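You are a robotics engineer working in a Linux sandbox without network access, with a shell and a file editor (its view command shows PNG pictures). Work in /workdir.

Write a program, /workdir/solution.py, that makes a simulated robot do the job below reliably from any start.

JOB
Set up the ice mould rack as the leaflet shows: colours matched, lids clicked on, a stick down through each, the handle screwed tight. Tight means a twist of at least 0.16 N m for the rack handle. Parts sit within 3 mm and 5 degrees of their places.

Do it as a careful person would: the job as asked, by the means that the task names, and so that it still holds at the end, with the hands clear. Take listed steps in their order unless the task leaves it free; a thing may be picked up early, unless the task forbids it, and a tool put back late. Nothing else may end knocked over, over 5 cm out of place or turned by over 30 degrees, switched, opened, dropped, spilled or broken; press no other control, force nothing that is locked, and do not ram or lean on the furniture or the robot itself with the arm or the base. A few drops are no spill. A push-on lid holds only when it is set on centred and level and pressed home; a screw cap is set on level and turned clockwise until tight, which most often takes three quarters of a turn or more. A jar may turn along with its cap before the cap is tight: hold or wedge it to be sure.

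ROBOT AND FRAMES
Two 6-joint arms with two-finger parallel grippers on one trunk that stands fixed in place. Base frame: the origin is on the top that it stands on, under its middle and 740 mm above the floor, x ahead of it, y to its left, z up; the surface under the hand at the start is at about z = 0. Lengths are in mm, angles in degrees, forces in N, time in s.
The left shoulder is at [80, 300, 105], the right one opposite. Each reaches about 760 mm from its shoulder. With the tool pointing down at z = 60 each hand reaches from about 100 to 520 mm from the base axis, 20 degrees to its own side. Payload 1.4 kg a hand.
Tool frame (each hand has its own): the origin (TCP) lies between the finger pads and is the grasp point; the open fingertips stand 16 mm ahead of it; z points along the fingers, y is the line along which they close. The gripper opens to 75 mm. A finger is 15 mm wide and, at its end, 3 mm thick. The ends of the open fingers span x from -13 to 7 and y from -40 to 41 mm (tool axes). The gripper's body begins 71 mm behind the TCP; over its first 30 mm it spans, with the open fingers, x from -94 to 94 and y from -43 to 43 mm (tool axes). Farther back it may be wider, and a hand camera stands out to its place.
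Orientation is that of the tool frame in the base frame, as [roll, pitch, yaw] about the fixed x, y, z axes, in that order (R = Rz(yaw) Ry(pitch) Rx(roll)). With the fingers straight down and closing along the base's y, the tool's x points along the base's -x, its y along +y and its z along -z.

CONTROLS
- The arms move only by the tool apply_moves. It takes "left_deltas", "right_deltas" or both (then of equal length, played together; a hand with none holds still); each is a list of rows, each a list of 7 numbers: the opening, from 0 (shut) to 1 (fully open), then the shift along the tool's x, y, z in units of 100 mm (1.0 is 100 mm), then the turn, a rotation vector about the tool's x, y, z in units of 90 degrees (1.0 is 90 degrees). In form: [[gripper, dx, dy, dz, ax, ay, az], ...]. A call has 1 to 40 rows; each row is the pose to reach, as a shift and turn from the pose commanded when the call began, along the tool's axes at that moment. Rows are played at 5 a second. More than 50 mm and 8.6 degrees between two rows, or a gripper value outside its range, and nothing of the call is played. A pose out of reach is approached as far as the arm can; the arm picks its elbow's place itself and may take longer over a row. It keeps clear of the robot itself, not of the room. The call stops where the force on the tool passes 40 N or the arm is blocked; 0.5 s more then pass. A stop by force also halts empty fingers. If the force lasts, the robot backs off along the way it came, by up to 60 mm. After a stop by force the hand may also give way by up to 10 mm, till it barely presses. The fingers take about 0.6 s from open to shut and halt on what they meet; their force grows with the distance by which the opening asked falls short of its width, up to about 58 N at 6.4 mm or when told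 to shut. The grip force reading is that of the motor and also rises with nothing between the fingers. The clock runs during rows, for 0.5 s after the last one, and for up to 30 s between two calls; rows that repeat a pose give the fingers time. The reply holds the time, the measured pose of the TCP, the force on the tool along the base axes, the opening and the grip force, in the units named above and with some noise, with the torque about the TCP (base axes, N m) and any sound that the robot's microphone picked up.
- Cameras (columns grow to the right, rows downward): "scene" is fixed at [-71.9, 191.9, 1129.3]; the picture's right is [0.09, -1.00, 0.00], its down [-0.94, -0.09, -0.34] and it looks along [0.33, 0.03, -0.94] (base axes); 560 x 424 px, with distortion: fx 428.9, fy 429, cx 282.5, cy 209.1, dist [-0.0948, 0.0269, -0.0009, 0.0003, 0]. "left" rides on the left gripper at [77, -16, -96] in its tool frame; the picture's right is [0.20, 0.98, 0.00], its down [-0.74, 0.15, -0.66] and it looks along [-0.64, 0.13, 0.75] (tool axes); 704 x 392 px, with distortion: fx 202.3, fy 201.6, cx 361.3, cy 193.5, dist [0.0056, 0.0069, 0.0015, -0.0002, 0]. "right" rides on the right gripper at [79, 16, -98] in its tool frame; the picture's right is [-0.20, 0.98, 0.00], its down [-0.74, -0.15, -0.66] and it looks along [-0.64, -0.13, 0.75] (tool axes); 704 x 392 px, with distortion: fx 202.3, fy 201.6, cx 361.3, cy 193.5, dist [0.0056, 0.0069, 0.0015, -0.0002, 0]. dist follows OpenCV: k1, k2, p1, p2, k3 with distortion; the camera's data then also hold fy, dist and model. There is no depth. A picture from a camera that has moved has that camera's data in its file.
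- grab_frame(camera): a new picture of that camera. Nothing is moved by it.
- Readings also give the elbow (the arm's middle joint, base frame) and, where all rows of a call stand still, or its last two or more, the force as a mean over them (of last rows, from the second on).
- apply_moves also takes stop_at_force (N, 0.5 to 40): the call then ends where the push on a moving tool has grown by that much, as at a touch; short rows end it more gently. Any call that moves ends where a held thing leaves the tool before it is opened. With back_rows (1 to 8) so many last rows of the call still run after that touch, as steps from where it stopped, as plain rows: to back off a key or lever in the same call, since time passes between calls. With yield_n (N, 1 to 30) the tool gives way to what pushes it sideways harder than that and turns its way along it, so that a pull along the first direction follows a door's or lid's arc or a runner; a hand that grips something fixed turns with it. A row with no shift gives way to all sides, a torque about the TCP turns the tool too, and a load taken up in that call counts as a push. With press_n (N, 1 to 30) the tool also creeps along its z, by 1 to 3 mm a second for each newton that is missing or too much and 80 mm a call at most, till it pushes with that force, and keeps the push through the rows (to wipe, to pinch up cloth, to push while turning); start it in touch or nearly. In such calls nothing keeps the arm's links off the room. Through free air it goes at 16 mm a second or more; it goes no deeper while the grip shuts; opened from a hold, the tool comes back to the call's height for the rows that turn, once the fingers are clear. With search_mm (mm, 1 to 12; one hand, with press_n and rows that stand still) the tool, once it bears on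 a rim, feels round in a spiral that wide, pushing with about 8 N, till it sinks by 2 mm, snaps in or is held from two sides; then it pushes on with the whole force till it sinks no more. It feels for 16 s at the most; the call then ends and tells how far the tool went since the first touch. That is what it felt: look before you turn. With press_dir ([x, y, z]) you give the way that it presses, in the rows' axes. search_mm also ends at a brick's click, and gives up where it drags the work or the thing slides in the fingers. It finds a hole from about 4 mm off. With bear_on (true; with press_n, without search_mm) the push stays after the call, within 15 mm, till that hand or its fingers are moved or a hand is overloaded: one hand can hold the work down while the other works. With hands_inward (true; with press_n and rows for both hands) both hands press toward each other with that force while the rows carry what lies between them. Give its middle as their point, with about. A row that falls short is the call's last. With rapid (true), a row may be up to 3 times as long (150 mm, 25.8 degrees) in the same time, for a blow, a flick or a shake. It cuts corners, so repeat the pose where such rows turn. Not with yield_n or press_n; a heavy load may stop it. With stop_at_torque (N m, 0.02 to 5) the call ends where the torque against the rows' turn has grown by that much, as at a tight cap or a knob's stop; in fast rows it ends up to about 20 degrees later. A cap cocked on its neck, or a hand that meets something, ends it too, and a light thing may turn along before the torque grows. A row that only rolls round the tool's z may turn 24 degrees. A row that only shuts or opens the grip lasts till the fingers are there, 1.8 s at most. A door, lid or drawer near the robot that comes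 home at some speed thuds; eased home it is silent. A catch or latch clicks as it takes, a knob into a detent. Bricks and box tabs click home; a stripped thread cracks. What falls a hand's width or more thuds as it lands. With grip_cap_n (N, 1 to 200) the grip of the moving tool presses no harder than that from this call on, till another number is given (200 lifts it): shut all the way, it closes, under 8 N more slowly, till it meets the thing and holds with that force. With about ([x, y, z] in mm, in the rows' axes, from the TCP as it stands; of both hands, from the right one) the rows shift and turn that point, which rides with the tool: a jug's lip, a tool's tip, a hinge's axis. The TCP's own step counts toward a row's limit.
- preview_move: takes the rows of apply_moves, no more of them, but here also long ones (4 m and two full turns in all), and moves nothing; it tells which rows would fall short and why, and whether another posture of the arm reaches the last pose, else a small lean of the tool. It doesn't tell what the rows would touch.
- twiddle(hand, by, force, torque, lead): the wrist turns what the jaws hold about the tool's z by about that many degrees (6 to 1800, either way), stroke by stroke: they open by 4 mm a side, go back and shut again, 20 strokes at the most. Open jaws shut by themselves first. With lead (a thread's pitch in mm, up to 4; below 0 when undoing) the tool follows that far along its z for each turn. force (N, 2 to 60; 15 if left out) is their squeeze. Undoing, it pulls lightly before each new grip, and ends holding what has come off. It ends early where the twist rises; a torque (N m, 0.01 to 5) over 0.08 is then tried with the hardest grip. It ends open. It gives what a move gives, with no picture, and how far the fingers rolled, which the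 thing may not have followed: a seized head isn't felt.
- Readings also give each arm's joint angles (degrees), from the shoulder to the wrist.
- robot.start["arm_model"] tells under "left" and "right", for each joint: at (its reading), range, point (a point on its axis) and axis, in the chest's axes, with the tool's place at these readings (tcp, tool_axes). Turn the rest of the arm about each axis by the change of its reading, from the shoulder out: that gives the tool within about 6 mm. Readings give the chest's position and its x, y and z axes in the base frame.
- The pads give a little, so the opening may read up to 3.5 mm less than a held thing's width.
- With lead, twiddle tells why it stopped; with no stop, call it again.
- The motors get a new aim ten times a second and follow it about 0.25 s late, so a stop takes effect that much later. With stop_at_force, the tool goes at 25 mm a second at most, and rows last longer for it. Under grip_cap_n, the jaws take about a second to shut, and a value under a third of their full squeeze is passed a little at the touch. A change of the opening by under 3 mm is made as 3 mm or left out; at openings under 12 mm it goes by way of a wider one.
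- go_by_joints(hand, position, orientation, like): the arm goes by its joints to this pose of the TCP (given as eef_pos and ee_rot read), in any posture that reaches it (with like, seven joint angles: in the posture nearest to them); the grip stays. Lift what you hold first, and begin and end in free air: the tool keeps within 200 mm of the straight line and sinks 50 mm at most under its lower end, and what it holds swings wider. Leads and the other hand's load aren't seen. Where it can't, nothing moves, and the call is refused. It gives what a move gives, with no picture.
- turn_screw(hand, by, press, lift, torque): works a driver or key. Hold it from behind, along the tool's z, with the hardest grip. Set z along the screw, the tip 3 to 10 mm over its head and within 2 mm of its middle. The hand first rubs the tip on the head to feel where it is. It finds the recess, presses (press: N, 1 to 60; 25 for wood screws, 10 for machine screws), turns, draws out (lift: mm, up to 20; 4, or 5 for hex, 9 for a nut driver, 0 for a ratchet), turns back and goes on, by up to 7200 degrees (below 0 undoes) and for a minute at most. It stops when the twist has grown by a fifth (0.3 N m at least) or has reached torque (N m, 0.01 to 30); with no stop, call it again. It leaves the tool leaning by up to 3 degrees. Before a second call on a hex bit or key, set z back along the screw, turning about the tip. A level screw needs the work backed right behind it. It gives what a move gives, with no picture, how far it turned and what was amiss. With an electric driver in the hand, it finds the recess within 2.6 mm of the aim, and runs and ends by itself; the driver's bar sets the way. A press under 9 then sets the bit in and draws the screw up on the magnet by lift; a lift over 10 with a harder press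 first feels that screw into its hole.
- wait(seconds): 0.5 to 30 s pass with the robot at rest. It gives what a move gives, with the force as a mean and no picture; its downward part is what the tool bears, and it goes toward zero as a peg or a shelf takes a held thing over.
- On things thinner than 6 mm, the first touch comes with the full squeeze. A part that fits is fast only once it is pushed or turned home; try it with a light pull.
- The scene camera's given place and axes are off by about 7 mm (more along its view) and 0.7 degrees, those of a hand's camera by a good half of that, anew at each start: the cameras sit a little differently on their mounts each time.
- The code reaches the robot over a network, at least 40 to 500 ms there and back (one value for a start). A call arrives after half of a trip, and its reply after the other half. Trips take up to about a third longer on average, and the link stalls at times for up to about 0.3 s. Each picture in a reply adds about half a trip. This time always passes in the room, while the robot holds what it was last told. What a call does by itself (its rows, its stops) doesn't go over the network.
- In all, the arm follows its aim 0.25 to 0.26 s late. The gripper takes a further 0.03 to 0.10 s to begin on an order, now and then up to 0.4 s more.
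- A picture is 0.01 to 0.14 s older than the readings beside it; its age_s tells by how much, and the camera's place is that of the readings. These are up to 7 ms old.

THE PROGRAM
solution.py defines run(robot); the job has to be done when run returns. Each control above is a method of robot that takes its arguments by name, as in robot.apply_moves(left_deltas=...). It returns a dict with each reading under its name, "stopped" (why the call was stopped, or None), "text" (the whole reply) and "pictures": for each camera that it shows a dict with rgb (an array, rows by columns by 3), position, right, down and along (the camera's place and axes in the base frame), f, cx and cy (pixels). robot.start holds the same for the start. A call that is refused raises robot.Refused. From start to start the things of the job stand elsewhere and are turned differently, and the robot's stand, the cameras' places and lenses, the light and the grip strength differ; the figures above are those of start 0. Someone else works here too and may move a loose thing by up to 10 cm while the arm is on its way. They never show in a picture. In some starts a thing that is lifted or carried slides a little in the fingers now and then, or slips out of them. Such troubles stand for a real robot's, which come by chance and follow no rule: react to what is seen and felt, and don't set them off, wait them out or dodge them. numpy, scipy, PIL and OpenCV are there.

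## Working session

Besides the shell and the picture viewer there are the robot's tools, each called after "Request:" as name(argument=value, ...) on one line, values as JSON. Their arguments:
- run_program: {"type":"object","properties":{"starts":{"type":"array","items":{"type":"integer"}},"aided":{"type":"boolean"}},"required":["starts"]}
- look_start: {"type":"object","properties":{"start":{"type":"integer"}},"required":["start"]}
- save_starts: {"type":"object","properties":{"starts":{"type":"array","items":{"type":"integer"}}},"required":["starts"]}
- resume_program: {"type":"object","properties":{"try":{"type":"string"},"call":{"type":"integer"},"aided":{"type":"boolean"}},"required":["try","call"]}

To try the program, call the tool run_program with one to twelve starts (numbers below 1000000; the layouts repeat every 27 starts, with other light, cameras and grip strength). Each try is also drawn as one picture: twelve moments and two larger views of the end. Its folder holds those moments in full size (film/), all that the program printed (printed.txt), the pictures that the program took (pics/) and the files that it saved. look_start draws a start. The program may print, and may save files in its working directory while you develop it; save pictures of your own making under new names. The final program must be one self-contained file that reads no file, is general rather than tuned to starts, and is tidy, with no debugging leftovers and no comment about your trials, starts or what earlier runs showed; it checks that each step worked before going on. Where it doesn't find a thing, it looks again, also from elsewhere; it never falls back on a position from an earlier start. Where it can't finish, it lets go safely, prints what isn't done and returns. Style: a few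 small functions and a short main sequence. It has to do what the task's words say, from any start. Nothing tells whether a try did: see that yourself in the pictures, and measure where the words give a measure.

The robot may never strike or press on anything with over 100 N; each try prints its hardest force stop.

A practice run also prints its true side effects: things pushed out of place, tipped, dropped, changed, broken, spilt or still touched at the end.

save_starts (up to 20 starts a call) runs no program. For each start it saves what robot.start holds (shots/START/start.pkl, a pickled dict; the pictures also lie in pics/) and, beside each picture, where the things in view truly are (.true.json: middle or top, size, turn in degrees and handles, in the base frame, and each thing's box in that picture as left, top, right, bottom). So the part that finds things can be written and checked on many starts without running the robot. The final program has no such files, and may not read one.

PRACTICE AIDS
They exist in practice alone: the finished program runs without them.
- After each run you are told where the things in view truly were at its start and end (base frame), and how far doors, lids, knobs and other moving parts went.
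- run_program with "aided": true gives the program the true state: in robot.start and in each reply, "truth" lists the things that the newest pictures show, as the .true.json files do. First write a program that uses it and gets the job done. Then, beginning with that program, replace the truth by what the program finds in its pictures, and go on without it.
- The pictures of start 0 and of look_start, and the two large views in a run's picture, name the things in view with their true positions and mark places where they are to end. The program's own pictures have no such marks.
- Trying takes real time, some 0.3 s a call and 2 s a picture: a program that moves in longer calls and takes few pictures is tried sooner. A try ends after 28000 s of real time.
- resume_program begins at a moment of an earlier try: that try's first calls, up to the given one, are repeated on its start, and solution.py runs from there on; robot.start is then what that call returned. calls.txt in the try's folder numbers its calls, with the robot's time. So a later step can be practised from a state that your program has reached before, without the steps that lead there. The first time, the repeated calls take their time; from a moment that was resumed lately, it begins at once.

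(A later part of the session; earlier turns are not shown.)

```bash
cd /workdir/dev; cat src/n_job.py
```

```text
# ---------------------------------------------------------------- taking a part

def relocate(scene, part, views):
    """Finds the things anew that lie round the place where a loose part was."""
    if isinstance(part, Stick):
        scene.update_holder(views)
    else:
        scene.update_parts(views, [part.colour], part.middle)
    log('relocated', ' | '.join(f'{p} {p.middle.round().astype(int)} t{p.tilt:.0f} {p.score:.2f}' for p in scene.loose() if p.colour == part.colour))


def watch(scene, arm, view):
    """Makes sure that the loose parts near by are still where they were."""
    for part in scene.loose((Mould, Lid, Handle)):
        if part.score > SURE and np.linalg.norm((part.middle - view.tool[:3, 3])[:2]) < 220 and part is not arm.held and not part.checked:
            part.others = Obstacles(scene.solids(part))
            colouring = part.colouring(view)
            if colouring is not None and colouring < 0.1 and all(np.linalg.norm(part.middle - spot) > 20 for spot in scene.doubted):
                scene.doubted.append(part.middle)
                log('gone', part, part.middle, colouring)
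                relocate(scene, part, [view] + scene.look_round(arm, part.middle))
                raise Trouble(f"the {part} seemed to be gone")


def sight(scene, part, view, *options):
    """Fits a loose part to a picture, a stick by way of its holder, and tells how well it matches."""
    if part not in scene.contents(scene.holder):
        return scene.examine(part, [view], *options)
    score = scene.examine(scene.holder, [view])
    log('stick itself', scene.examine(part, [view], None, (3, 2)), gap(scene.holder.place, part.place))
    return score


def check(scene, arm, part, R=None):
    """Looks at a loose part from near by, and all round it if it is not as expected."""
    azimuth = heading(part.middle - arm.base)
    if isinstance(part, Stick) and R is not None:
        R = leaning(azimuth, 10, wrap(heading(part.place[:3, 1]) - azimuth, 180))
    R = leaning(azimuth, 10) if R is None else R
    view, before = scene.look_at(arm, apply(part.place, part.focus * Z), R, part=part), part.place
    part.score = sight(scene, part, view)
    log('check', part, part.middle, part.tilt, part.score)
    if part.score <= 0.5:
        part.place, views = before, [view] + scene.look_round(arm, part.middle)
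        part.score = 0 if isinstance(part, Stick) else scene.examine(part, views)
        log('check again', part, part.middle, part.tilt, part.score)
        if part.score <= 0.65:
            return relocate(scene, part, views)
        view = max(views, key=part.agreement)
    part.checked = True
    part.orient(view)
    scene.table.forget(Obstacles(part.solids()))
    watch(scene, arm, view)


def pick(scene, arm, part, grasp, tool):
    """Takes a part and lifts it."""
    grip, part.checked = inv(tool) @ part.place, False
    scene.go(arm, up(part.rises[0]) @ tool)
    view, before = arm.look(), part.place
    score = sight(scene, part, view, np.minimum(part.freedom(), [4, 4, 1.5, 1.5, 1.5, 4]), (5, 3, 2))
    log('hover', part, gap(before, part.place), score)
    if score < 0.25:
        part.place = before
        if part.colouring(view) is not None:
            raise Trouble(f"the {part} is not where it was")
    tool, out = part.place @ inv(grip), pull(scene, part)
    arm.straight(up(8) @ tool)
    arm.settle(up(8) @ tool)
    arm.straight(up(-2 * isinstance(part, Lid)) @ tool, free=False)
    arm.shut(grasp.squeeze)
    log('shut', arm.width, grasp.width, gap(arm.tool, tool), arm.force)
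    if isinstance(part, Lid) and abs(arm.width + grasp.width - 30.5) < 3.5:
        grip = grip @ pose(spin(Z, 90))
    elif abs(arm.width - grasp.width + 1) > 3.5 or arm.width < 0.6:
        arm.open(grasp.opening)
        arm.straight(up(part.rises[0]) @ arm.tool)
        raise Trouble(f"the {part} was not caught")
    arm.held, arm.slipped, arm.grip = part, False, nudged(np.eye(4), gap(arm.tool, tool) * (1, 0, not isinstance(part, Lid), 0, 1, 0)) @ grip
    if out.any():
        arm.straight(shift(out + 3 * Z) @ tool, free=False)
    arm.straight(shift(out + part.rises[0] * Z) @ tool)


def feel_grip(scene, arm, view):
    """Corrects where the held part sits in the fingers, trying wide turns and slides where a small correction does not fit."""
    part, old = arm.held, arm.grip
    score = scene.examine(part, [view], part.slip, (8, 5, 3, 2), view.tool)
    if score < 0.45:
        fitted = part.place
        part.search(view, view.tool @ pose(spin(Y, np.arange(-40, 41, 2)), np.outer(range(-12, 7, 3), arm.grip[:3, 2])[:, None]).reshape(-1, 4, 4) @ arm.grip)
        wide = scene.examine(part, [view], part.slip, (5, 3, 2), view.tool)
        log('wide', score, wide, gap(np.eye(4), inv(view.tool) @ part.place @ inv(old)))
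        if wide < score + 0.2:
            part.place = fitted
    arm.grip = inv(view.tool) @ part.place
    log('in hand', gap(np.eye(4), arm.grip @ inv(old)), score)


def let_go(arm, place):
    part, arm.held = arm.held, None
    part.place, part.oriented, part.misses = place, False, 0
    arm.push((0, 0, 0), 0)
    arm.open(min(arm.width + 17, 75))
    with suppress(Trouble):
        arm.straight(up(part.rises[0]) @ arm.tool)


def touch_down(scene, arm, tool):
    """Brings the held part down on the table, after a look at the spot."""
    part = arm.held
    watch(scene, arm, scene.look_at(arm, (tool @ arm.grip)[:3, 3], tool[:3, :3], 150))
    scene.go(arm, up(part.rises[0]) @ tool)
    arm.straight(up(-2) @ tool, free=False, mm=7)
    log('touch down', part, (tool @ arm.grip)[:3, 3], gap(arm.tool, tool), arm.force)


def plan_swing(scene, arm):
    """Tool poses that swing round the knob of the held handle while its foot stands on the table, or None."""
    knob, lean, share = apply(arm.grip, KNOB * Z), lean_of(arm.grip), np.linspace(0, 1, 9)
    grips = pinch(KNOB, 0, lean + (-22 - lean) * share) @ shift(-knob)
    spots = np.reshape([spot for spot in free_spots(scene, arm.held, 25) if not spot[2] and spot[0] > 20], (-1, 1, 1, 1, 3))
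    tilts = np.outer((-4, 0, 4), 1 - share) - 4 * share
    tools = (pose(spin(Z, ANY_WAY)[:, None, None] @ spin(Y, tilts), spots) @ grips).reshape(-1, len(share), 4, 4)
    q = arm.joints_for(np.concatenate([tools, up(25) @ tools[:, ::8]], 1))
    tools, q = (column[slack(q).min(1) > 4] for column in (tools, q))
    room = arm.room(q[:, :9:4], scene.obstacles(arm), arm.width).min(1) if len(tools) else np.zeros(1)
    if room.max() < 4:
        return None
    q, ahead = q[:, 0], tools[:, 0, 2, 2]
    cost = 4 * ramp(room, 16, 4) + 99 * (room < 4) + abs(q[:, 4:]).sum(1) / 60 + ramp(q[:, 2], 70, 20) + abs(q[:, 0] - arm.q[0]) / 300 - 6 * ahead
    log('swing', lean, (tools[cost.argmin(), 0] @ arm.grip)[:3, 3], tilt_of(tools[cost.argmin(), 0] @ pose(DOWN)), q[cost.argmin()], room[cost.argmin()])
    return tools[cost.argmin()]


def swing(scene, arm, tools):
    """Stands the handle on the table, swings the loosened fingers round its knob till they hold it from above, and looks how they do."""
    part, knob = arm.held, apply(arm.grip, KNOB * Z)
    touch_down(scene, arm, tools[0])
    arm.push(knob, 5)
    arm.shut(13)
    tools = shift((arm.tool @ arm.grip - tools[0] @ arm.grip)[:3, 3]) @ tools
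    log('stands', apply(arm.tool, arm.grip[:3, 3]), arm.force)
    sunk = 0
    for tool in tools:
        arm.send(along([arm.aim, arm.loaded(arm.joints_for(up(-sunk) @ tool), knob, 7)], 12, 3))
        sunk = (apply(tool, knob) - apply(arm.tool, knob))[2]
        log('   swung', apply(arm.tool, knob) - apply(tool, knob), arm.force, arm.width)
        if sunk > 10:
            break
    arm.shut(part.squeeze)
    standing = arm.tool
    arm.straight(up(25) @ standing)
    view = arm.look()
    x, lean = grid(range(-9, 10, 3), range(-90, 10)).reshape(-1, 2).T
    places = standing @ shift(np.outer(x, X) + knob) @ inv(pinch(KNOB, 0, lean))
    sink = places[:, 2, 3] - 7 * np.hypot(places[:, 0, 2], places[:, 1, 2])
    part.search(view, view.tool @ inv(standing) @ (shift(np.outer(-sink, Z)) @ places)[abs(sink) < 16])
    log('found', lean_of(inv(view.tool) @ part.place), apply(inv(view.tool) @ part.place, 105 * Z))
    score = scene.examine(part, [view], [2, 0.7, 0.4, 1, 1, 1], (3, 2, 2), view.tool)
    arm.grip = inv(view.tool) @ part.place
    log('fitted', lean_of(arm.grip), apply(arm.grip, 105 * Z), arm.grip[:3, 3], score)


def upright(scene, arm):
    """Gets the knob of the held handle into the fingers from above. One that keeps missing the stud is stood on the table and looked at again."""
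    part = arm.held
    for again in (part.misses % 3 == 2, False):
        if -76 < lean_of(arm.grip) < 30 and (again or not part.goes_home(arm.grip, arm.width)) and (tools := plan_swing(scene, arm)) is not None:
            swing(scene, arm, tools)


# ---------------------------------------------------------------- putting a part in the rack

FACE = 18  # the steps of a stroke from one of the knob's ten faces to the next
GIVE = 1.5  # how far a part that has been fed onto something reads below it


def track_rack(scene, arm, view):
    """Corrects where the rack is, and looks round for it if it is not there."""
    old = scene.rack.place
    score = scene.examine(scene.rack, [view])
    log('rack', gap(old, scene.rack.place), score)
    if score < 0.3:
        tops = [80 * (hole in scene.seated(Lid)) or 74 * (hole in scene.seated(Mould)) for hole in range(6)]
        views = scene.look_round(arm, scene.rack.middle)
        scene.move(scene.rack, max((search_rack(view, tops) for view in views), key=lambda found: found[0])[1])
        scene.examine(scene.rack, views)
        raise Trouble("the rack has been moved")


def hover(scene, arm, tool):
    """Brings the held part over the place of its release; a stick so that the camera has its foot against the plain top of the lid."""
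    over = up(arm.held.rises[1]) @ tool
    if isinstance(arm.held, Stick):
        foot, eye = apply(over, [arm.grip[:3, 3], arm.mount()[:3, 3]])
        back = (foot - eye) * (1, 1, 0) * (foot[2] - Lid.seat - Lid.rim[1]) / (foot - eye)[2]
        for side in np.array([-17, 17]) * arm.side * (-1) ** arm.held.misses:
            with suppress(NoWay):
                return scene.go(arm, shift(back + side * unit(over[:3, 1] * (1, 1, 0))) @ over)
    scene.go(arm, over)


def aim_at(scene, arm, hole, tool):
    """Brings the held part over a hole, looks at both, and gives the tool's pose for the part's release there."""
    part, grip = arm.held, arm.grip
    turned = scene.rack.place[:3, :3].T @ (tool @ grip)[:3, :3]
    hover(scene, arm, tool)
    view = arm.look()
    old = scene.rack.place
    score = scene.examine(scene.rack, [view], [3, 3, 0.01, 0.01, 0.01, 0.7], (4, 3, 2))
    log('rack near', gap(old, scene.rack.place), score)
    if score < 0.3:
        raise Trouble("the rack is not where it was")
    feel_grip(scene, arm, view)
    if np.linalg.norm(gap(grip, arm.grip)[3:]) > 8:
        raise Trouble(f"the {part} has turned in the fingers")
    spot = scene.rack.seat_for(part, hole, part.release)[:3, 3]
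    if isinstance(part, Stick):
        lid = scene.seated(Lid)[hole]
        if scene.examine(lid, [view], [1.5, 1.5, 0.3, 1, 1, 0.01], (4, 3, 2)) > 0.4:
            log('slot', apply(lid.place, lid.height * Z) - spot, lid.tilt)
            spot[:2] = apply(lid.place, lid.height * Z)[:2]
    log('truly', part.middle, truths(part.middle))
    return pose(scene.rack.place[:3, :3] @ turned, spot + (part.misses > 1) * DICE.normal(0, (1.2, 1.2, 0))) @ inv(arm.grip)


def foot_height(arm):
    return (arm.tool @ arm.grip)[2, 3]


def feed(arm, tool, touch, end):
    """Lines the held part's foot up over the height at which it may touch, and lowers it step by step. Tells whether it has got to the end."""
    foot, spot = arm.grip[:3, 3], (tool @ arm.grip)[:3, 3]
    aim, last = up(-spot[2]) @ tool, np.inf
    arm.straight(up(touch + 13) @ aim)
    arm.settle(up(touch + 13) @ aim, foot)
    for height in np.arange(touch + 7, end - 9, -5):
        arm.straight(up(height) @ aim, free=False)
        log('   fed', height, apply(arm.tool, foot) - spot * (1, 1, 0), arm.force)
        if foot_height(arm) < end or foot_height(arm) > max(last - 2.6, height + 4):
            break
        last = foot_height(arm)
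        if last > touch + 1:
            aim = shift(0.7 * (spot - apply(arm.tool, foot)) * (1, 1, 0)) @ aim
    return foot_height(arm) < end


def landed(arm, level):
    """Corrects how far the held part's foot is from the camera, now that it bears on something this high."""
    ray, off = unit(arm.grip[:3, 3] - arm.mount()[:3, 3]), level - GIVE - foot_height(arm)
    log('landed', foot_height(arm), off, arm.force)
    arm.grip = shift(ray * np.clip(off / min(arm.tool[2, :3] @ ray, -0.3), -5, 5)) @ arm.grip


def put_mould(scene, arm, tool):
    if not feed(arm, tool, Rack.centre, Rack.centre - 8):
        return False
    arm.straight(tool, free=False, mm=7)
    return foot_height(arm) < Mould.release + 6


def hook(scene, arm, tool):
    """Tilts the held lid, hooks its skirt over the mould's rim, and levels it."""
    foot = apply(tool, arm.grip[:3, 3])
    stages = ((14, 6, 20), (14, 6, 8), (14, -3.5, 7), (0, -2.5, 4), (0, 0, -2))
    ways = np.array([[shift(foot + aside * way + rise * Z) @ pose(spin(np.cross(Z, way), tilt)) @ shift(-foot) @ tool for tilt, aside, rise in stages]
                     for way in circle(1, n=8)])
    q = arm.joints_for(ways[:, :3])
    under = [mould for mould in scene.seated(Mould).values() if np.linalg.norm((mould.middle - foot)[:2]) < 10]
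    spare = np.minimum(slack(q), arm.room(q, scene.obstacles(arm, *under), arm.width) + 3).min(1)
    if spare.max() < 0.5:
        return feed(arm, tool, Lid.seat + 4, Lid.seat)
    first, *rest = ways[(np.minimum(spare, 5) + DICE.uniform(0, 1, len(ways)) - 9 * (spare < 0.5)).argmax()]
    arm.straight(first)
    arm.settle(first, arm.grip[:3, 3])
    for T in rest:
        arm.straight(T, free=False, mm=4)
    log('hooked', apply(arm.tool, arm.grip[:3, 3]) - foot, arm.force, spare.round())


def put_lid(scene, arm, tool):
    """Sets a lid on its mould and presses it till it clicks."""
    foot, arm.heard = arm.grip[:3, 3], ""
    hook(scene, arm, tool)
    for newtons in range(8, 39, 6):
        if "snap" in arm.heard or arm.force[2] > 33 or foot_height(arm) > Lid.seat + 5:
            break
        arm.push(foot, newtons)
    log('pressed', newtons, apply(arm.tool, foot) - apply(tool, foot), arm.force)
    return "snap" in arm.heard


def put_stick(scene, arm, tool):
    """Feeds a stick into its slot, and lets it slide down till the fingers shut on nothing above it."""
    if not feed(arm, tool, Lid.seat + Lid.height, Stick.release + 5):
        if foot_height(arm) > Lid.seat + Lid.height - 6:
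            landed(arm, Lid.seat + Lid.height - 1)
        return False
    opening = arm.width + 15
    for _ in range(5):
        arm.open(opening)
        arm.straight(up(max(Stick.seat + Stick.height + 20 - arm.tool[2, 3], 0)) @ arm.tool)
        arm.shut(arm.squeeze)
        log('slid', arm.width)
        if arm.width < 0.6:
            break
        arm.straight(up(-12) @ arm.tool, free=False)
    return True


def stroke(arm, tool, knob):
    """The joint angles, two degrees apart, of the longest clockwise stroke about the knob that passes this tool pose; and where it does."""
    axis = shift(*apply(tool, knob)[:2], 0)
    q = arm.joints_for(axis @ pose(spin(Z, np.arange(180, -181, -2))) @ inv(axis) @ tool)
    free = np.r_[(slack(q[:-1]) > 2) & (abs(np.diff(q, axis=0)).max(1) < 12) & (arm.own_room(q[:-1], 46) > 6), False]
    first = last = 90
    while free[last + 1] and last < 144:
        last += 1
    while first and free[first - 1] and last - first < 90:
        first -= 1
    log('strokes', first, last)
    return q[first:last + 1], 90 - first


def tighten(arm, tool):
    """Screws the handle down stroke by stroke, bearing on it so that the rack stays put. Tells whether it has got tight."""
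    knob = apply(arm.grip, KNOB * Z)
    q, at = stroke(arm, tool, knob)
    turned = careful = snug = 0
    for _ in range(40):
        twist = 0
        with suppress(Trouble):
            while at < len(q) - 1 and twist < TIGHT and snug < 30:
                step = min(1 if turned < careful else 6, len(q) - 1 - at)
                at, turned = at + step, turned + 2 * step
                arm.send(along([arm.aim, arm.loaded(q[at] + np.clip(8 * (q[at] - arm.q), -arm.PLAY, arm.PLAY), knob, 9)], 25, 7))
                twist = arm.reply[arm.hand + "_ft_torque"][2]
                careful, snug = turned + 30 if twist > 0.16 else careful, snug + 2 * step if twist > 0.24 else 0
                if twist > 0.16 or at == len(q) - 1:
                    log('turn', turned, twist, rotvec(arm.tool[:3, :3] @ arm.tool_at(arm.aim)[:3, :3].T)[2], apply(arm.tool, knob) - apply(tool, knob), arm.force, arm.width)
        tight, snug = twist >= TIGHT or snug >= 30, 0
        if (tight and turned > 360) or turned > 2500:
            return tight
        arm.push(knob, 0)
        arm.open(46)
        back = at % FACE if at >= FACE else 0
        arm.follow(q[back:at + 1:3][::-1], free=False)
        arm.shut(Handle.squeeze)
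        at, arm.slipped = back, False
        if arm.width < 20:
            raise Trouble("the handle has not stayed on the stud")
    return False


def put_handle(scene, arm, tool):
    """Feels the rack's height with the handle's socket, sets that on the stud, and screws it tight."""
    feed(arm, shift(22 * scene.rack.place[:3, 1]) @ tool, Rack.centre, Rack.centre - 10)
    landed(arm, Rack.centre)
    arm.straight(up(22) @ arm.tool)
    tool = aim_at(scene, arm, 6, tool)
    feed(arm, tool, Rack.stud_top, Handle.seat + 1)
    log('on stud', foot_height(arm), truths(scene.rack.middle))
    if abs(foot_height(arm) + GIVE - Handle.release) > 2.8:
        return False
    arm.held.tight = tighten(arm, up(foot_height(arm) - Handle.release) @ tool)
    return True


def confirm(scene, arm, part):
    """Makes sure by sight that a part is where it has been put in the rack."""
    def shown(views):
        seat, score = part.place, scene.examine(part, views, [1.5, 1.5, 2, 1, 1, 0.01])
        log('PLACED', part, part.hole, gap(seat, part.place), score, truths(part.middle))
        part.place = seat
        return score > 0.5
    if not shown([scene.look_at(arm, apply(part.place, part.height * Z), arm.tool[:3, :3])]) and not shown(views := scene.look_round(arm, part.middle)):
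        part.hole = None
        relocate(scene, part, views)
        raise Trouble(f"the {part} is not in its place")


def deliver(scene, arm, wanted):
    """Puts the held part in the rack, or on the table for another grip."""
    part = arm.held
    if type(part) is scene.due() is Handle and arm.width > 20 and np.isfinite(home_costs(scene, part, [6])[0, scene.workers.index(arm), 0]):
        upright(scene, arm)
    hole, tool = destination(scene, arm, wanted)
    if hole is not None:
        view = scene.look_at(arm, (scene.rack.middle + scene.rack.seat_for(part, hole, 48)[:3, 3]) / 2, tool[:3, :3], 140)
        track_rack(scene, arm, view)
    else:
        view = arm.look()
    feel_grip(scene, arm, view)
    hole, tool = destination(scene, arm, hole)
    log('deliver', part, hole, arm.joints_for(tool))
    if hole is None:
        touch_down(scene, arm, tool)
        return let_go(arm, tool @ arm.grip)
    tool = aim_at(scene, arm, hole, tool)
    if not {Mould: put_mould, Lid: put_lid, Stick: put_stick, Handle: put_handle}[type(part)](scene, arm, tool):
        part.misses += 1
        arm.straight(up(part.release + part.rises[1] - foot_height(arm)) @ arm.tool)
        raise Trouble(f"the {part} did not go in")
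    part.hole = hole
    let_go(arm, up(part.seat - part.release) @ tool @ arm.grip)
    if not isinstance(part, Handle):
        confirm(scene, arm, part)


# ---------------------------------------------------------------- the job

def look_again(scene):
    """Looks over all the table for the parts that are missing."""
    scene.sweeps += 1
    views = [view for arm in scene.workers for view in sweep(scene, arm, DICE.uniform(-15, 15))]
    scene.update_parts(views, (PURPLE, ORANGE, GREEN, STEEL))
    log('swept', ' | '.join(f'{p} {p.middle.round().astype(int)} t{p.tilt:.0f} {p.score:.2f}' for p in scene.loose(scene.due())))


def draw_aside(scene, part):
    """Draws the rack by its stud a little away from a part that lies half under it."""
    rack, scene.drags = scene.rack, scene.drags + 1
    side = apply(inv(rack.place), part.middle)[:2] / rack.bulk[0][:2]
    away = -rack.place[:3, abs(side).argmax()] * np.sign(side[abs(side).argmax()])
    others = np.vstack([moved_balls(other.place, other.balls) for other in scene.loose() if other is not part] + [(0, 0, 0, 52)])
    rooms = Obstacles(rack.solids()).apart(moved_balls(pose(p=np.outer(range(41), -away)), others))
    drag = away * np.cumprod(rooms[1:] >= min(rooms[0], 3)).sum()
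    ways = [(*accesses(arm, [rack.by_stud], rack.place, [0 * Z, 30 * Z, drag, drag + 30 * Z], scene.obstacles(arm, rack)), arm) for arm in scene.workers]
    cost, (tool,), arm = min(ways, key=lambda way: way[0])
    log('draw', part, drag, cost, arm.hand)
    if np.isfinite(cost) and drag.any():
        arm.opening, before = rack.by_stud.opening, rack.place
        track_rack(scene, arm, scene.look_at(arm, rack.middle, tool[:3, :3]))
        tool = rack.place @ inv(before) @ tool
        scene.go(arm, up(30) @ tool)
        arm.straight(tool, free=False)
        arm.shut(rack.by_stud.squeeze)
        arm.straight(shift(drag) @ tool, free=False, mm=5)
        log('drawn', arm.width, gap(arm.tool, shift(drag) @ tool), arm.force)
        scene.move(rack, shift(drag) @ rack.place)
        arm.open(rack.by_stud.opening)
        arm.straight(up(30) @ arm.tool)
        track_rack(scene, arm, scene.look_at(arm, rack.middle, tool[:3, :3]))
        check(scene, arm, part)


def advance(scene):
    """Takes one step toward having the parts that are due in the rack, after freeing those that lie in it."""
    scene.daring, racked = 0, Obstacles(scene.rack.solids())
    for part in scene.loose(Plastic):
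        if part.score > SURE and scene.drags < 2 and part.middle[2] < 35 and racked.distance(part.middle, 30) < 22:
            if not np.isfinite(grasp_costs(scene, part, [part.place])).any():
                return draw_aside(scene, part)
    wanted = [part for part in scene.loose(Handle) if pull(scene, part).any()] or [part for part in scene.loose(scene.due()) if scene.free_holes(part)]
    sure = [part for part in wanted if part.score > SURE or part.checked]
    unchecked = sorted((part for part in wanted if not part.checked and part.looks < 3), key=lambda part: part.looks - part.score)
    way = choose(scene, sure) if sure else None
    if way is None and unchecked:
        part = unchecked[0]
        part.looks += 1
        return check(scene, sorted(scene.workers, key=lambda arm: np.linalg.norm(part.middle - arm.base))[-(part.looks == 2)], part)
    if way is None and sure:
        scene.daring = 4
        way = choose(scene, sure)
    if way is None:
        log('no way', *[f'{p} {p.middle}' for p in sure])
        return look_again(scene)
    part, arm, grasp, hole = way
    log('choose', part, part.middle, part.tilt, arm.hand, part.grasps.index(grasp), hole)
    tool = reach(scene, arm, part, part.place, part.rises[0], [grasp])[1][0]
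    part.failures.append(tool)
    arm.opening = grasp.opening
    if part.checked:
        pick(scene, arm, part, grasp, tool)
        deliver(scene, arm, hole)
    else:
        check(scene, arm, part, tool[:3, :3])
        part.failures.pop()


def recover(scene):
    """Makes sure of what the hands hold after something has gone wrong, and looks for what they have lost."""
    for arm in scene.workers:
        if arm.held and not arm.slipped:
            arm.shut(arm.squeeze)
        if arm.held and (arm.slipped or arm.width < 0.6):
            part, spot = arm.held, arm.tool[:3, 3]
            log('LOST', part, spot, arm.width)
            let_go(arm, arm.tool @ arm.grip)
            scene.things.remove(part)
            scene.update_parts(scene.look_round(arm, spot), [part.colour], spot)


def assemble(scene):
    """Puts all the parts in the rack, in the leaflet's order."""
    done = vain = 0
    while scene.due() and vain < 24 and scene.sweeps < 4:
        checkpoint(scene)
        try:
            holding = [arm for arm in scene.workers if arm.held]
            deliver(scene, holding[0], None) if holding else advance(scene)
        except Trouble as trouble:
            log('TROUBLE', trouble)
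            vain += 1
            with suppress(Trouble):
                recover(scene)
        vain += 1
        if done < (count := len(scene.things) - len(scene.loose(Thing))):
            done, vain, scene.sweeps = count, 0, 0


def retire(scene):
    """Leaves what a hand still holds on the table, takes the hands clear, and tells what is not done."""
    for arm in scene.workers:
        with suppress(Trouble):
            if arm.held:
                tool = destination(scene, arm, None, home=False)[1]
                touch_down(scene, arm, tool)
                let_go(arm, tool @ arm.grip)
        with suppress(Trouble):
            scene.park(arm)
    missing = [f"{count - len(scene.seated(kind))} x {kind.__name__.lower()}" for kind, count in JOB.items() if len(scene.seated(kind)) < count]
    missing += ["tightening the handle" for handle in scene.seated(Handle).values() if not handle.tight]
    print("Not done: " + ", ".join(missing) if missing else "The rack is set up.")
```

```bash
cd /workdir/dev; cat src/f_things.py
```

```text
# ---------------------------------------------------------------- the things of the job

KNOB = 105.0  # how far the middle of the handle's knob is from its foot


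class Thing:
    """Something whose shape is known. Its own origin is the middle of its foot, and z runs up through it."""

    centre, fewest = 0.0, 20  # the height of its middle; the fewest points of its edges that show it well
    oriented, home_grasps = False, None  # whether orient has been at work; the grasps that it goes home in, if they differ
    slip = [3, 0.7, 2, 1, 3, 1]  # how far it may be from where it is thought to be in the fingers, along and about the tool's axes
    patience = np.inf  # how often it may miss its place before it is set down for a new grip
    pieces = ()  # the corners of its convex pieces
    riders = ()  # the parts that help to show it, each with its pose in this thing's axes

    def __init__(self, place, colour=None):
        self.place, self.colour = place, colour
        self.hole = None  # where in the rack it has been put
        self.others = None  # the obstacles that may hide it
        self.score, self.checked = 1.0, False  # how sure it is, and whether it has been seen from near by
        self.failures, self.looks = [], 0  # the tool poses that have not got it home; how often it has been looked for
        self.misses = 0  # how often it has not gone in since it was taken

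    def __str__(self):
        return COLOURS[self.colour] + type(self).__name__.lower()

    @classmethod
    def lying(cls, colour, middle, yaw=0.0, tilt=0.0):
        """One that has its middle here and leans by tilt toward yaw."""
        return cls(pose(spin(Z, yaw) @ spin(Y, tilt), middle) @ shift(0, 0, -cls.centre), colour)

    @property
    def middle(self):
        return apply(self.place, self.centre * Z)

    @property
    def tilt(self):
        return tilt_of(self.place)

    def solids(self):
        return [(self.place, solid) for solid in self.bulk]

    def hidden(self, view, points):
        return np.zeros(len(points), bool) if self.others is None else self.others.hide(points, view.eye)

    def marks(self, view, place, reach):
        """Marks on its edges if it had this pose, and how many points of these are in view."""
        marks, step = (np.concatenate(column) for column in zip(*self.edges(view, place, reach)))
        step[self.hidden(view, apply(place, marks[:, :3]))] = np.nan
        marks, count = marks[step > 9], np.isfinite(step).sum()
        for part, seat in self.riders:
            more, seen = part.marks(view, place @ seat, reach)
            marks, count = np.r_[marks, np.c_[apply(seat, more[:, :3]), more[:, 3:]]], count + seen
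        return marks, count

    def refit(self, views, spread=None, reaches=(8, 5, 3, 2), pivot=None):
        """Moves its edges onto those in the pictures. The spread is for a shift and a turn in the pivot's axes."""
        pivot = shift(self.middle) if pivot is None else pivot
        x, relative = np.zeros(6), inv(pivot) @ self.place
        for reach in reaches:
            marks = [(view, found) for view in views if len(found := self.marks(view, self.place, reach)[0]) >= 4]
            if marks:
                x = solve(lambda x: np.concatenate([misses(view, found, nudged(pivot, x) @ relative) for view, found in marks]),
                          self.freedom() if spread is None else spread, reach / 2, x, 2)
                self.place = nudged(pivot, x) @ relative
        sunk = min([0] + [apply(self.place, corners)[:, 2].min() + 2 for corners in self.pieces])
        if sunk < 0 and views:
            ray = self.middle - views[0].eye
            self.place = shift(-sunk * ray / min(ray[2], -30)) @ self.place

    def agreement(self, view):
        """The share of its visible edges that the picture has, when it may be shifted a little."""
        marks, count = self.marks(view, self.place, 3)
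        off = misses(view, marks, self.place) - grid(*[np.arange(-2, 2.1, 0.5)] * 2).reshape(-1, 2) @ marks[:, 5:].T
        return ramp(abs(off) - 0.3 * view.scale(self.middle), 1.3, 0.5).sum(1).max() / max(count, self.fewest)

    def likeness(self, views):
        """How well the pictures that show its place agree that it is there, from 0 to 1; None if none does."""
        scores = [ramp(colouring, 0, 0.7) * self.agreement(view) for view in views if (colouring := self.colouring(view)) is not None]
        return np.mean(sorted(scores)[len(scores) // 3:]) if scores else None

    def colouring(self, view):
        """How well its colours fit those in the picture; None if too little of it is in view."""
        return 1.0

    def orient(self, view):
        """Makes out what only a picture from near by shows."""

    def goes_home(self, grip, width):
        """Whether it can be put in its place with this grip."""
        return True

    def search(self, view, places):
        """Moves it to the one of these poses that lays the longest stretches of its silhouette on steps in the picture."""
        def support(place):
            _, uv, normal = self.silhouette(view, place, 90)
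            lengths = np.linalg.norm(uv - np.roll(uv, 1, 0), axis=1)
            uv = uv + grid((-1.5, 0, 1.5), [0])
            steps = np.linalg.norm(view.colours(uv + 1.2 * normal) - view.colours(uv - 1.2 * normal), axis=-1)
            return np.nansum((ramp(steps, 6, 22) - 0.5) * np.minimum(lengths, np.roll(lengths, -1)), 1).max()
        self.place = max(places, key=support)

    def silhouette(self, view, place, count):
        """The outlines of its convex pieces, without what lies within another piece."""
        pieces = [outline(view, place, corners, count // (2 if n else 1)) for n, corners in enumerate(self.pieces)]
        points, uv, normal = (np.vstack(column) for column in zip(*pieces))
        keep = np.ones(len(uv), bool)
        for _, rim, out in pieces:
            if len(rim) and len(pieces) > 1:
                keep &= (uv @ out.T - (rim * out).sum(1)).max(1) > -0.5
        return points[keep], uv[keep], normal[keep]

    def tinted(self, view):
        return lambda rgb: np.dstack([rgb, 120 * view.tint(rgb, self.colour)])


class Plastic(Thing):
    """A mould or a lid."""

    def holes(self):
        return np.flatnonzero(Rack.hole_colours == self.colour)

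    def edges(self, view, place, reach):
        """Steps along its rim, and along its silhouette except where the rim or the rack's colour would mislead."""
        radius, height, sign = self.rim
        eye = unit(apply(inv(place), view.eye) - height * Z)
        all_round = sign < 0 and reach <= 3 and eye[2] > 0.25
        points, uv, normal = self.silhouette(view, place, 64)
        marks, step = edge_marks(view, points, uv, normal, reach, self.tinted(view) if reach > 2 else None)
        if self.hole is not None:
            step[view.tint(view.colours(uv + normal * (reach + 1)), self.colour) > 0.4] = np.nan
        yield marks, np.where(all_round & (points[:, 2] > height - 8), np.nan, step)
        points, uv, normal = outline(view, place, circle(radius, height, 64), 48)
        keep = all_round | (eye[2] > 0.25) & (points @ unit(eye * (1, 1, 0)) > 0.3 * radius)
        marks, step = edge_marks(view, points[keep], uv[keep], normal[keep], reach, brightness, sign)
        yield marks, 1.7 * step

    def colouring(self, view):
        """How much more its inside has its colour than its surroundings do."""
        points, uv, normal = outline(view, self.place, self.pieces[0][::2], 24)
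        seen = ~self.hidden(view, apply(self.place, points))
        if seen.sum() < 8:
            return None
        inward = (uv[seen].mean(0) - uv[seen]) * np.array([0.2, 0.55])[:, None, None]
        *inside, around = view.tint(view.colours(uv[seen] + np.r_[inward, [normal[seen] * (1.5 + 2 * view.scale(self.middle))]]), self.colour)
        if np.isfinite(inside).sum() < 16:
            return None
        return np.nanmean(inside) - (self.hole is None) * np.nansum(around) / max(np.isfinite(around).sum(), 1)


class Mould(Plastic):
    centre, focus, height, rim = 37.0, 37.0, 70.0, (22.8, 70, -1)
    seat, release, rises = 6.0, 8.0, (25, 54)
    slip, patience = [3, 0.7, 2, 1.5, 3, 1.5], 1
    pieces = [np.r_[circle(17.5, -1, 64), circle(24, 70, 64)]]
    bulk = [(0, 0, 17.5, 24.5, 0, 70)]
    balls = beads((0, 0, 14, 22), (0, 0, 58, 28), count=2)
    grasps = ([Grasp(pinch(62, 6, lean), ANY_WAY, 48, 66, 10, abs(lean) / 15) for lean in range(-60, 61, 12)]
              + [Grasp(pinch(50, 10, side * lean), ANY_WAY, 45, 66, 10, lean / 15) for lean in (72, 85, 100, 115, 130) for side in (-1, 1)]
              + [Grasp(pinch(30, 14, side * lean), ANY_WAY, 41, 54, 10, 9) for lean in (75, 90, 105) for side in (-1, 1)])

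    def rests(self, spot, azimuth):
        """How it can be left on a spot of the table: standing, or lying with its mouth sideways or toward the arm."""
        return [shift(spot)] + [self.lying(None, spot + 21 * Z, azimuth + yaw, 84.5).place for yaw in (95, 180, -95)]

    def freedom(self):
        return [20, 20, 4, 0.3, 0.3, 0.01] if self.tilt < 10 else [20, 20, 4, 6, 6, 12]

    def edges(self, view, place, reach):
        """Seen straight into its mouth, its floor is all that shows how it leans."""
        yield from super().edges(view, place, reach)
        eye = apply(inv(place), view.eye)
        if self.hole is None and np.hypot(*eye[:2]) < 0.25 * eye[2] and eye[2] < 230:
            points, uv, normal = outline(view, place, circle(16, 2, 64), 32)
            marks, step = edge_marks(view, points, uv, normal, reach, lambda rgb: 150 * chroma(rgb) / (rgb.max(-1) + 15), -1)
            clear = np.hypot(*(points + (eye - points) * self.height / eye[2])[:, :2].T) < 20
            yield marks, np.where(clear & (step > 9), step, np.nan)


class Lid(Plastic):
    """A cap, and on it a boss with a funnel to the slot, which lies along x."""

    centre, focus, height, rim = 10.0, 10.0, 25.0, (27.3, 11, 1)
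    seat, release, rises, patience = 68.5, 68.5, (25, 26), 3
    pieces = [drum(27.3, 0, 11), box((-10, -5.8, 11), (10, 5.8, height))]
    bulk = [(0, 0, 27.3, 27.3, 0, 11), (10, 5.8, 0, 0, 11, height)]
    balls = np.c_[circle(22, 6, 12), np.full(12, 8)]
    by_boss = [Grasp(pinch(11 + abs(lean) / 10, 16, lean, turn), EITHER_WAY, width, width + 20, 20, abs(lean) / 10 + turn / 60)
               for lean in range(-40, 31, 10) for turn, width in ((0, 11.5), (90, 20))]
    by_skirt = [Grasp(pinch(3.5 + abs(lean) / 8, 16, lean), ANY_WAY, 54.5, 72, 10, 3 + abs(lean) / 10) for lean in (-40, -25, -10, 10, 25)]
    grasps = by_boss + by_skirt
    home_grasps = by_boss + [NO_GRASP] * len(by_skirt)

    def goes_home(self, grip, width):
        return width < 30

    def rests(self, spot, azimuth):
        return [level_pose(*spot[:2], yaw, spot[2]) for yaw in (0, 45, 90, 135)]

    def freedom(self):
        return [20, 20, 4, 4, 4, 4 if self.oriented else 0.01]

    def edges(self, view, place, reach):
        yield from super().edges(view, place, reach)
        if self.oriented and reach <= 3:
            for corners in (self.pieces[1], self.pieces[1][1::2]):
                yield edge_marks(view, *outline(view, place, corners, 20), 2)

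    def orient(self, view):
        """Turns it so that the boss's top is brighter than the funnel and the surroundings."""
        def frame(half_length, half_width, z):
            return np.r_[grid(np.linspace(-half_length, half_length, 7), (-half_width, half_width), [z]).reshape(-1, 3),
                         grid((-half_length, half_length), (-half_width / 3, half_width / 3), [z]).reshape(-1, 3)]
        zones = np.r_[frame(5, 0.7, self.height - 2), frame(8.7, 4.6, self.height), frame(11.7, 7.4, self.height)]
        weights = np.repeat([-1, 1.6, -0.6], len(zones) // 3)
        places = self.place @ pose(spin(Z, np.arange(0, 180, 4))[:, None], grid(*[np.linspace(-2, 2, 7)] * 2, [0]).reshape(-1, 3))
        scores = np.nan_to_num(np.log(brightness(view.at(apply(places, zones))) + 10) @ weights)
        self.place, self.oriented = places[scores.max(1).argmax(), 24], True
        self.refit([view], None, (2, 2))


class Stick(Thing):
    """Its width lies along x, and its ends are round."""

    centre, focus, height, fewest = 57.0, 82.0, 114.0, 8
    seat, release, rises = 9.0, 68.0, (34, 38)
    slip = [1.5, 0.5, 1, 0.7, 2, 0.3]
    spine = np.outer(np.arange(5, 111, 3), Z)
    foot = (5 * (Z - spin(Y, np.arange(-90, 91, 10)) @ Z)[:, None] + (Y, -Y)).reshape(-1, 3)
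    pieces = [np.r_[foot, height * Z - foot]]
    bulk = [(5, 1, 0, 0, 0, height)]
    balls = beads((0, 0, 4, 6), (0, 0, 110, 6), count=10)
    by_faces = [Grasp(pinch(height, 8, lean), EITHER_WAY, 2, 24, 20, abs(lean) / 15 + max(lean, 0) / 4 + abs(height - 58) / 20)
                for lean in range(-50, 51, 10) for height in (48, 58, 72, 90)]
    by_edges = [Grasp(pinch(height, 8, lean, 90), EITHER_WAY, 10, 22, 20, 2 + abs(lean) / 15 + abs(height - 58) / 20)
                for lean in range(-60, 0, 10) for height in (48, 58, 72, 90)]
    grasps = by_faces + by_edges

    def holes(self):
        return range(6)

    def rests(self, spot, azimuth):
        return [level_pose(*spot[:2], yaw, spot[2]) for yaw in (0, 90)]

    def freedom(self):
        return [1.5, 1.5, 0.1, 1, 1.5, 0.01]

    def likeness(self, views):
        return max((ramp(colouring, 0, 0.7) for view in views if (colouring := self.colouring(view)) is not None), default=None)

    def strip(self, view, place):
        """Its middle line in a picture: the pixels, the normals, and half its width there."""
        _, uv, normal = line(view, place, self.spine, Z)
        half = sum(abs(((view.project(apply(place, self.spine + side)) - uv) * normal).sum(1, keepdims=True)) for side in (5 * X, Y))
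        return uv, normal, np.maximum(half, 1.2)

    def colouring(self, view):
        """How much of it is pale, and unlike what lies to both sides."""
        uv, normal, half = (column[~self.hidden(view, apply(self.place, self.spine))] for column in self.strip(view, self.place))
        middle, *flanks = (view.colours(uv + side * (half + 2) * normal) for side in (0, -1, 1))
        r, g, b = middle.T
        pale = ramp(r - b, 0, 12) * ramp(r - g, -30, -15) * ramp(b / (r + 1), 0.25, 0.38)
        scores = pale * ramp(np.linalg.norm(middle - flanks, axis=-1).min(0), 10, 30)
        return np.nanmean(scores) if np.isfinite(scores).sum() > 4 else None

    def edges(self, view, place, reach):
        """The strip along its middle line, and its foot where that strip clearly ends."""
        uv, normal, half = self.strip(view, place)
        yield edge_marks(view, self.spine, uv, normal, reach, half=half)
        axis, down, aside = uv[0], unit(uv[0] - uv[3]), (half[0] + 2.2) * normal[0]
        points, uv, normal = outline(view, place, self.foot, 120)
        beyond, tip = np.arange(-45, 20, 0.5), normal @ down > 0.75
        strip = view.colours(axis + np.outer(beyond + ((uv - axis) @ down).max(initial=0), down) + np.outer((0, -1, 1), aside)[:, None])
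        seen = np.isfinite(strip).all((0, 2))
        if self.hole is None and seen[beyond < -8].any():
            beyond, strip = beyond[seen], strip[:, seen]
            total = stands_out(strip, np.median(strip[0, :20], 0)).cumsum() - 0.004 * beyond ** 2
            end = beyond[total.argmax()] + 0.25
            if total.max() > total[abs(beyond - end) > 3].max(initial=-9) + 1:
                yield np.c_[points, uv + end * down, normal][tip], np.full(tip.sum(), 99.0)

    def search(self, view, places):
        """Its edges tell wide turns already."""


class Handle(Thing):
    """A steel socket, a rod and a black knob, which counts as its middle."""

    centre, focus, height = KNOB, 80.0, 116.0
    seat, release, rises, squeeze, tight = 50.0, 57.0, (30, 19), 30, False
    slip = [1, 0.7, 0.4, 1, 0.3, 1]
    pieces = [drum(15.2, 95, 116), drum(7, 0, 19), drum(3.9, 19, 95)]
    bulk = [(0, 0, 7, 5, 0, 95), (0, 0, 16, 16, 95, 116)]
    balls = np.r_[beads((0, 0, 6, 9), (0, 0, 88, 7), count=7), [(0, 0, KNOB, 19)]]
    grasps = ([Grasp(pinch(KNOB, 8, lean), ANY_WAY, 31, 50, 30, abs(abs(lean) - 66) / 15) for lean in (-60, -70, -85, -100, 60, 72, 85, 100)]
              + [Grasp(pinch(height, 13, side * lean), ANY_WAY, 8, 24, 30, 9 + abs(lean - 85) / 30 + (65 - height) / 20)
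                 for height in (65, 40) for lean in (70, 85, 100, 115, 130) for side in (-1, 1)])
    home_grasps = [Grasp(pinch(KNOB, 4, -22), ANY_WAY, 31, 50, 30)] * 2 + [NO_GRASP] * (len(grasps) - 2)

    def holes(self):
        return [6]

    def goes_home(self, grip, width):
        """It has to be held from above, with its socket in the camera's view."""
        return -38 < lean_of(grip) < -6

    def rests(self, spot, azimuth):
        return [self.lying(None, spot + 16 * Z + spin(Z, yaw) @ (50 * X), yaw, 85).place for yaw in azimuth + np.array([-90, -45, 0, 45, 90])]

    def freedom(self):
        return [20, 20, 0.3, 0.5, 0.5, 12] if self.oriented else [20, 20, 4, 3, 3, 12]

    def orient(self, view):
        """Lays it on the table or on a board, whichever the picture shows round its knob."""
        knob = view.project(self.middle)
        around = view.at(view.on_level(knob, 20) * (1, 1, 0) + circle(30, BOARD / 2))
        pale = np.nansum(view.tint(around, PALE)) / (np.nansum(view.woodiness(around)) + 1)
        self.place = self.lying(None, view.on_level(knob, 16 + BOARD * ramp(pale, 0.3, 0.7)), heading(self.place[:3, 2]), 85).place
        self.oriented = True
        self.refit([view], None, (5, 3, 2))

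    def edges(self, view, place, reach):
        yield edge_marks(view, *self.silhouette(view, place, 60), reach, self.tinted(view))

    @staticmethod
    def rod_scores(view, places):
        """For each of these poses, how much of the rod is colder in colour than the wood to both sides of it; NaN if it is out of view."""
        axis = apply(places, np.outer(np.arange(36, 88, 5), Z))
        aside = 11 * unit(np.cross(axis - view.eye, places[..., None, :3, 2]))
        rod, flanks = view.at(axis), np.minimum(warmth(view.at(axis - aside)), warmth(view.at(axis + aside)))
        scores = ramp(greyness(rod), 0, 0.5) * ramp(flanks - np.maximum(warmth(rod), 0), 0.1, 0.35)
        seen = np.isfinite(scores).sum(-1)
        return np.where(seen > 5, np.nansum(scores, -1) / np.maximum(seen, 1), np.nan)

    def colouring(self, view):
        score = (self.rod_scores(view, self.place) if self.middle[2] < 45 else 1) * greyness(view.at(self.middle + circle(7, n=6))).mean()
        return score if np.isfinite(score) and not self.hidden(view, self.middle[None]).any() else None


class Holder(Thing):
    """The block in which the sticks stand in a row along x, on a board."""

    centre, fewest, shown_by = 30.0, 40, Stick
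    slots = np.arange(-2.5, 3) * 36
    bulk = [(110, 14, 0, 0, -BOARD, centre)]

    def freedom(self):
        return [10, 10, 0.01, 0.01, 0.01, 2]

    def edges(self, view, place, reach):
        """Steps round its top, and round its dark empty slots."""
        yield edge_marks(view, *outline(view, place, box((-108, -14, 0), (108, 14, self.centre))[1::2], 40), reach)
        for slot in self.slots:
            if all(abs(seat[0, 3] - slot) > 9 for _, seat in self.riders):
                yield edge_marks(view, *outline(view, place, box((slot - 6, -1.7, 0), (slot + 6, 1.7, self.centre))[1::2], 10), reach, brightness, -1)


class Rack(Thing):
    """Its y runs from the green holes to the purple ones."""

    centre, fewest, stud_top, shown_by = 48.0, 60, 62.0, Lid
    holes = np.array([[x, y, 48.0] for y in (76, 0, -76) for x in (46, -46)])
    hole_colours = np.repeat([PURPLE, ORANGE, GREEN], 2)
    bulk = [(83, 118, 0, 0, 0, centre), (0, 0, 8, 5, centre, stud_top)]
    by_stud = Grasp(pinch(53, 16, 0), ANY_WAY, 8, 24, 30)

    def seat_for(self, part, hole, z):
        """The pose of a part in this hole, or on the stud, with its foot so high."""
        return self.place @ level_pose(*np.r_[self.holes, [Z]][hole, :2], 90, z)

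    def freedom(self):
        return [8, 8, 0.01, 0.01, 0.01, 2]

    def edges(self, view, place, reach):
        """Steps in colourfulness at both edges of the rings round its holes."""
        for hole, colour in zip(self.holes, self.hole_colours):
            for radius, side in ((30.7, 1), (23.2, -1)):
                points, uv, normal = outline(view, place, hole + circle(radius, n=96))
                marks, step = edge_marks(view, points, uv, normal * side, reach, chroma, 1)
                yield marks, step * (hue(view.colours(marks[:, 3:5] - 1.5 * marks[:, 5:]), colour) > 0.5)
```

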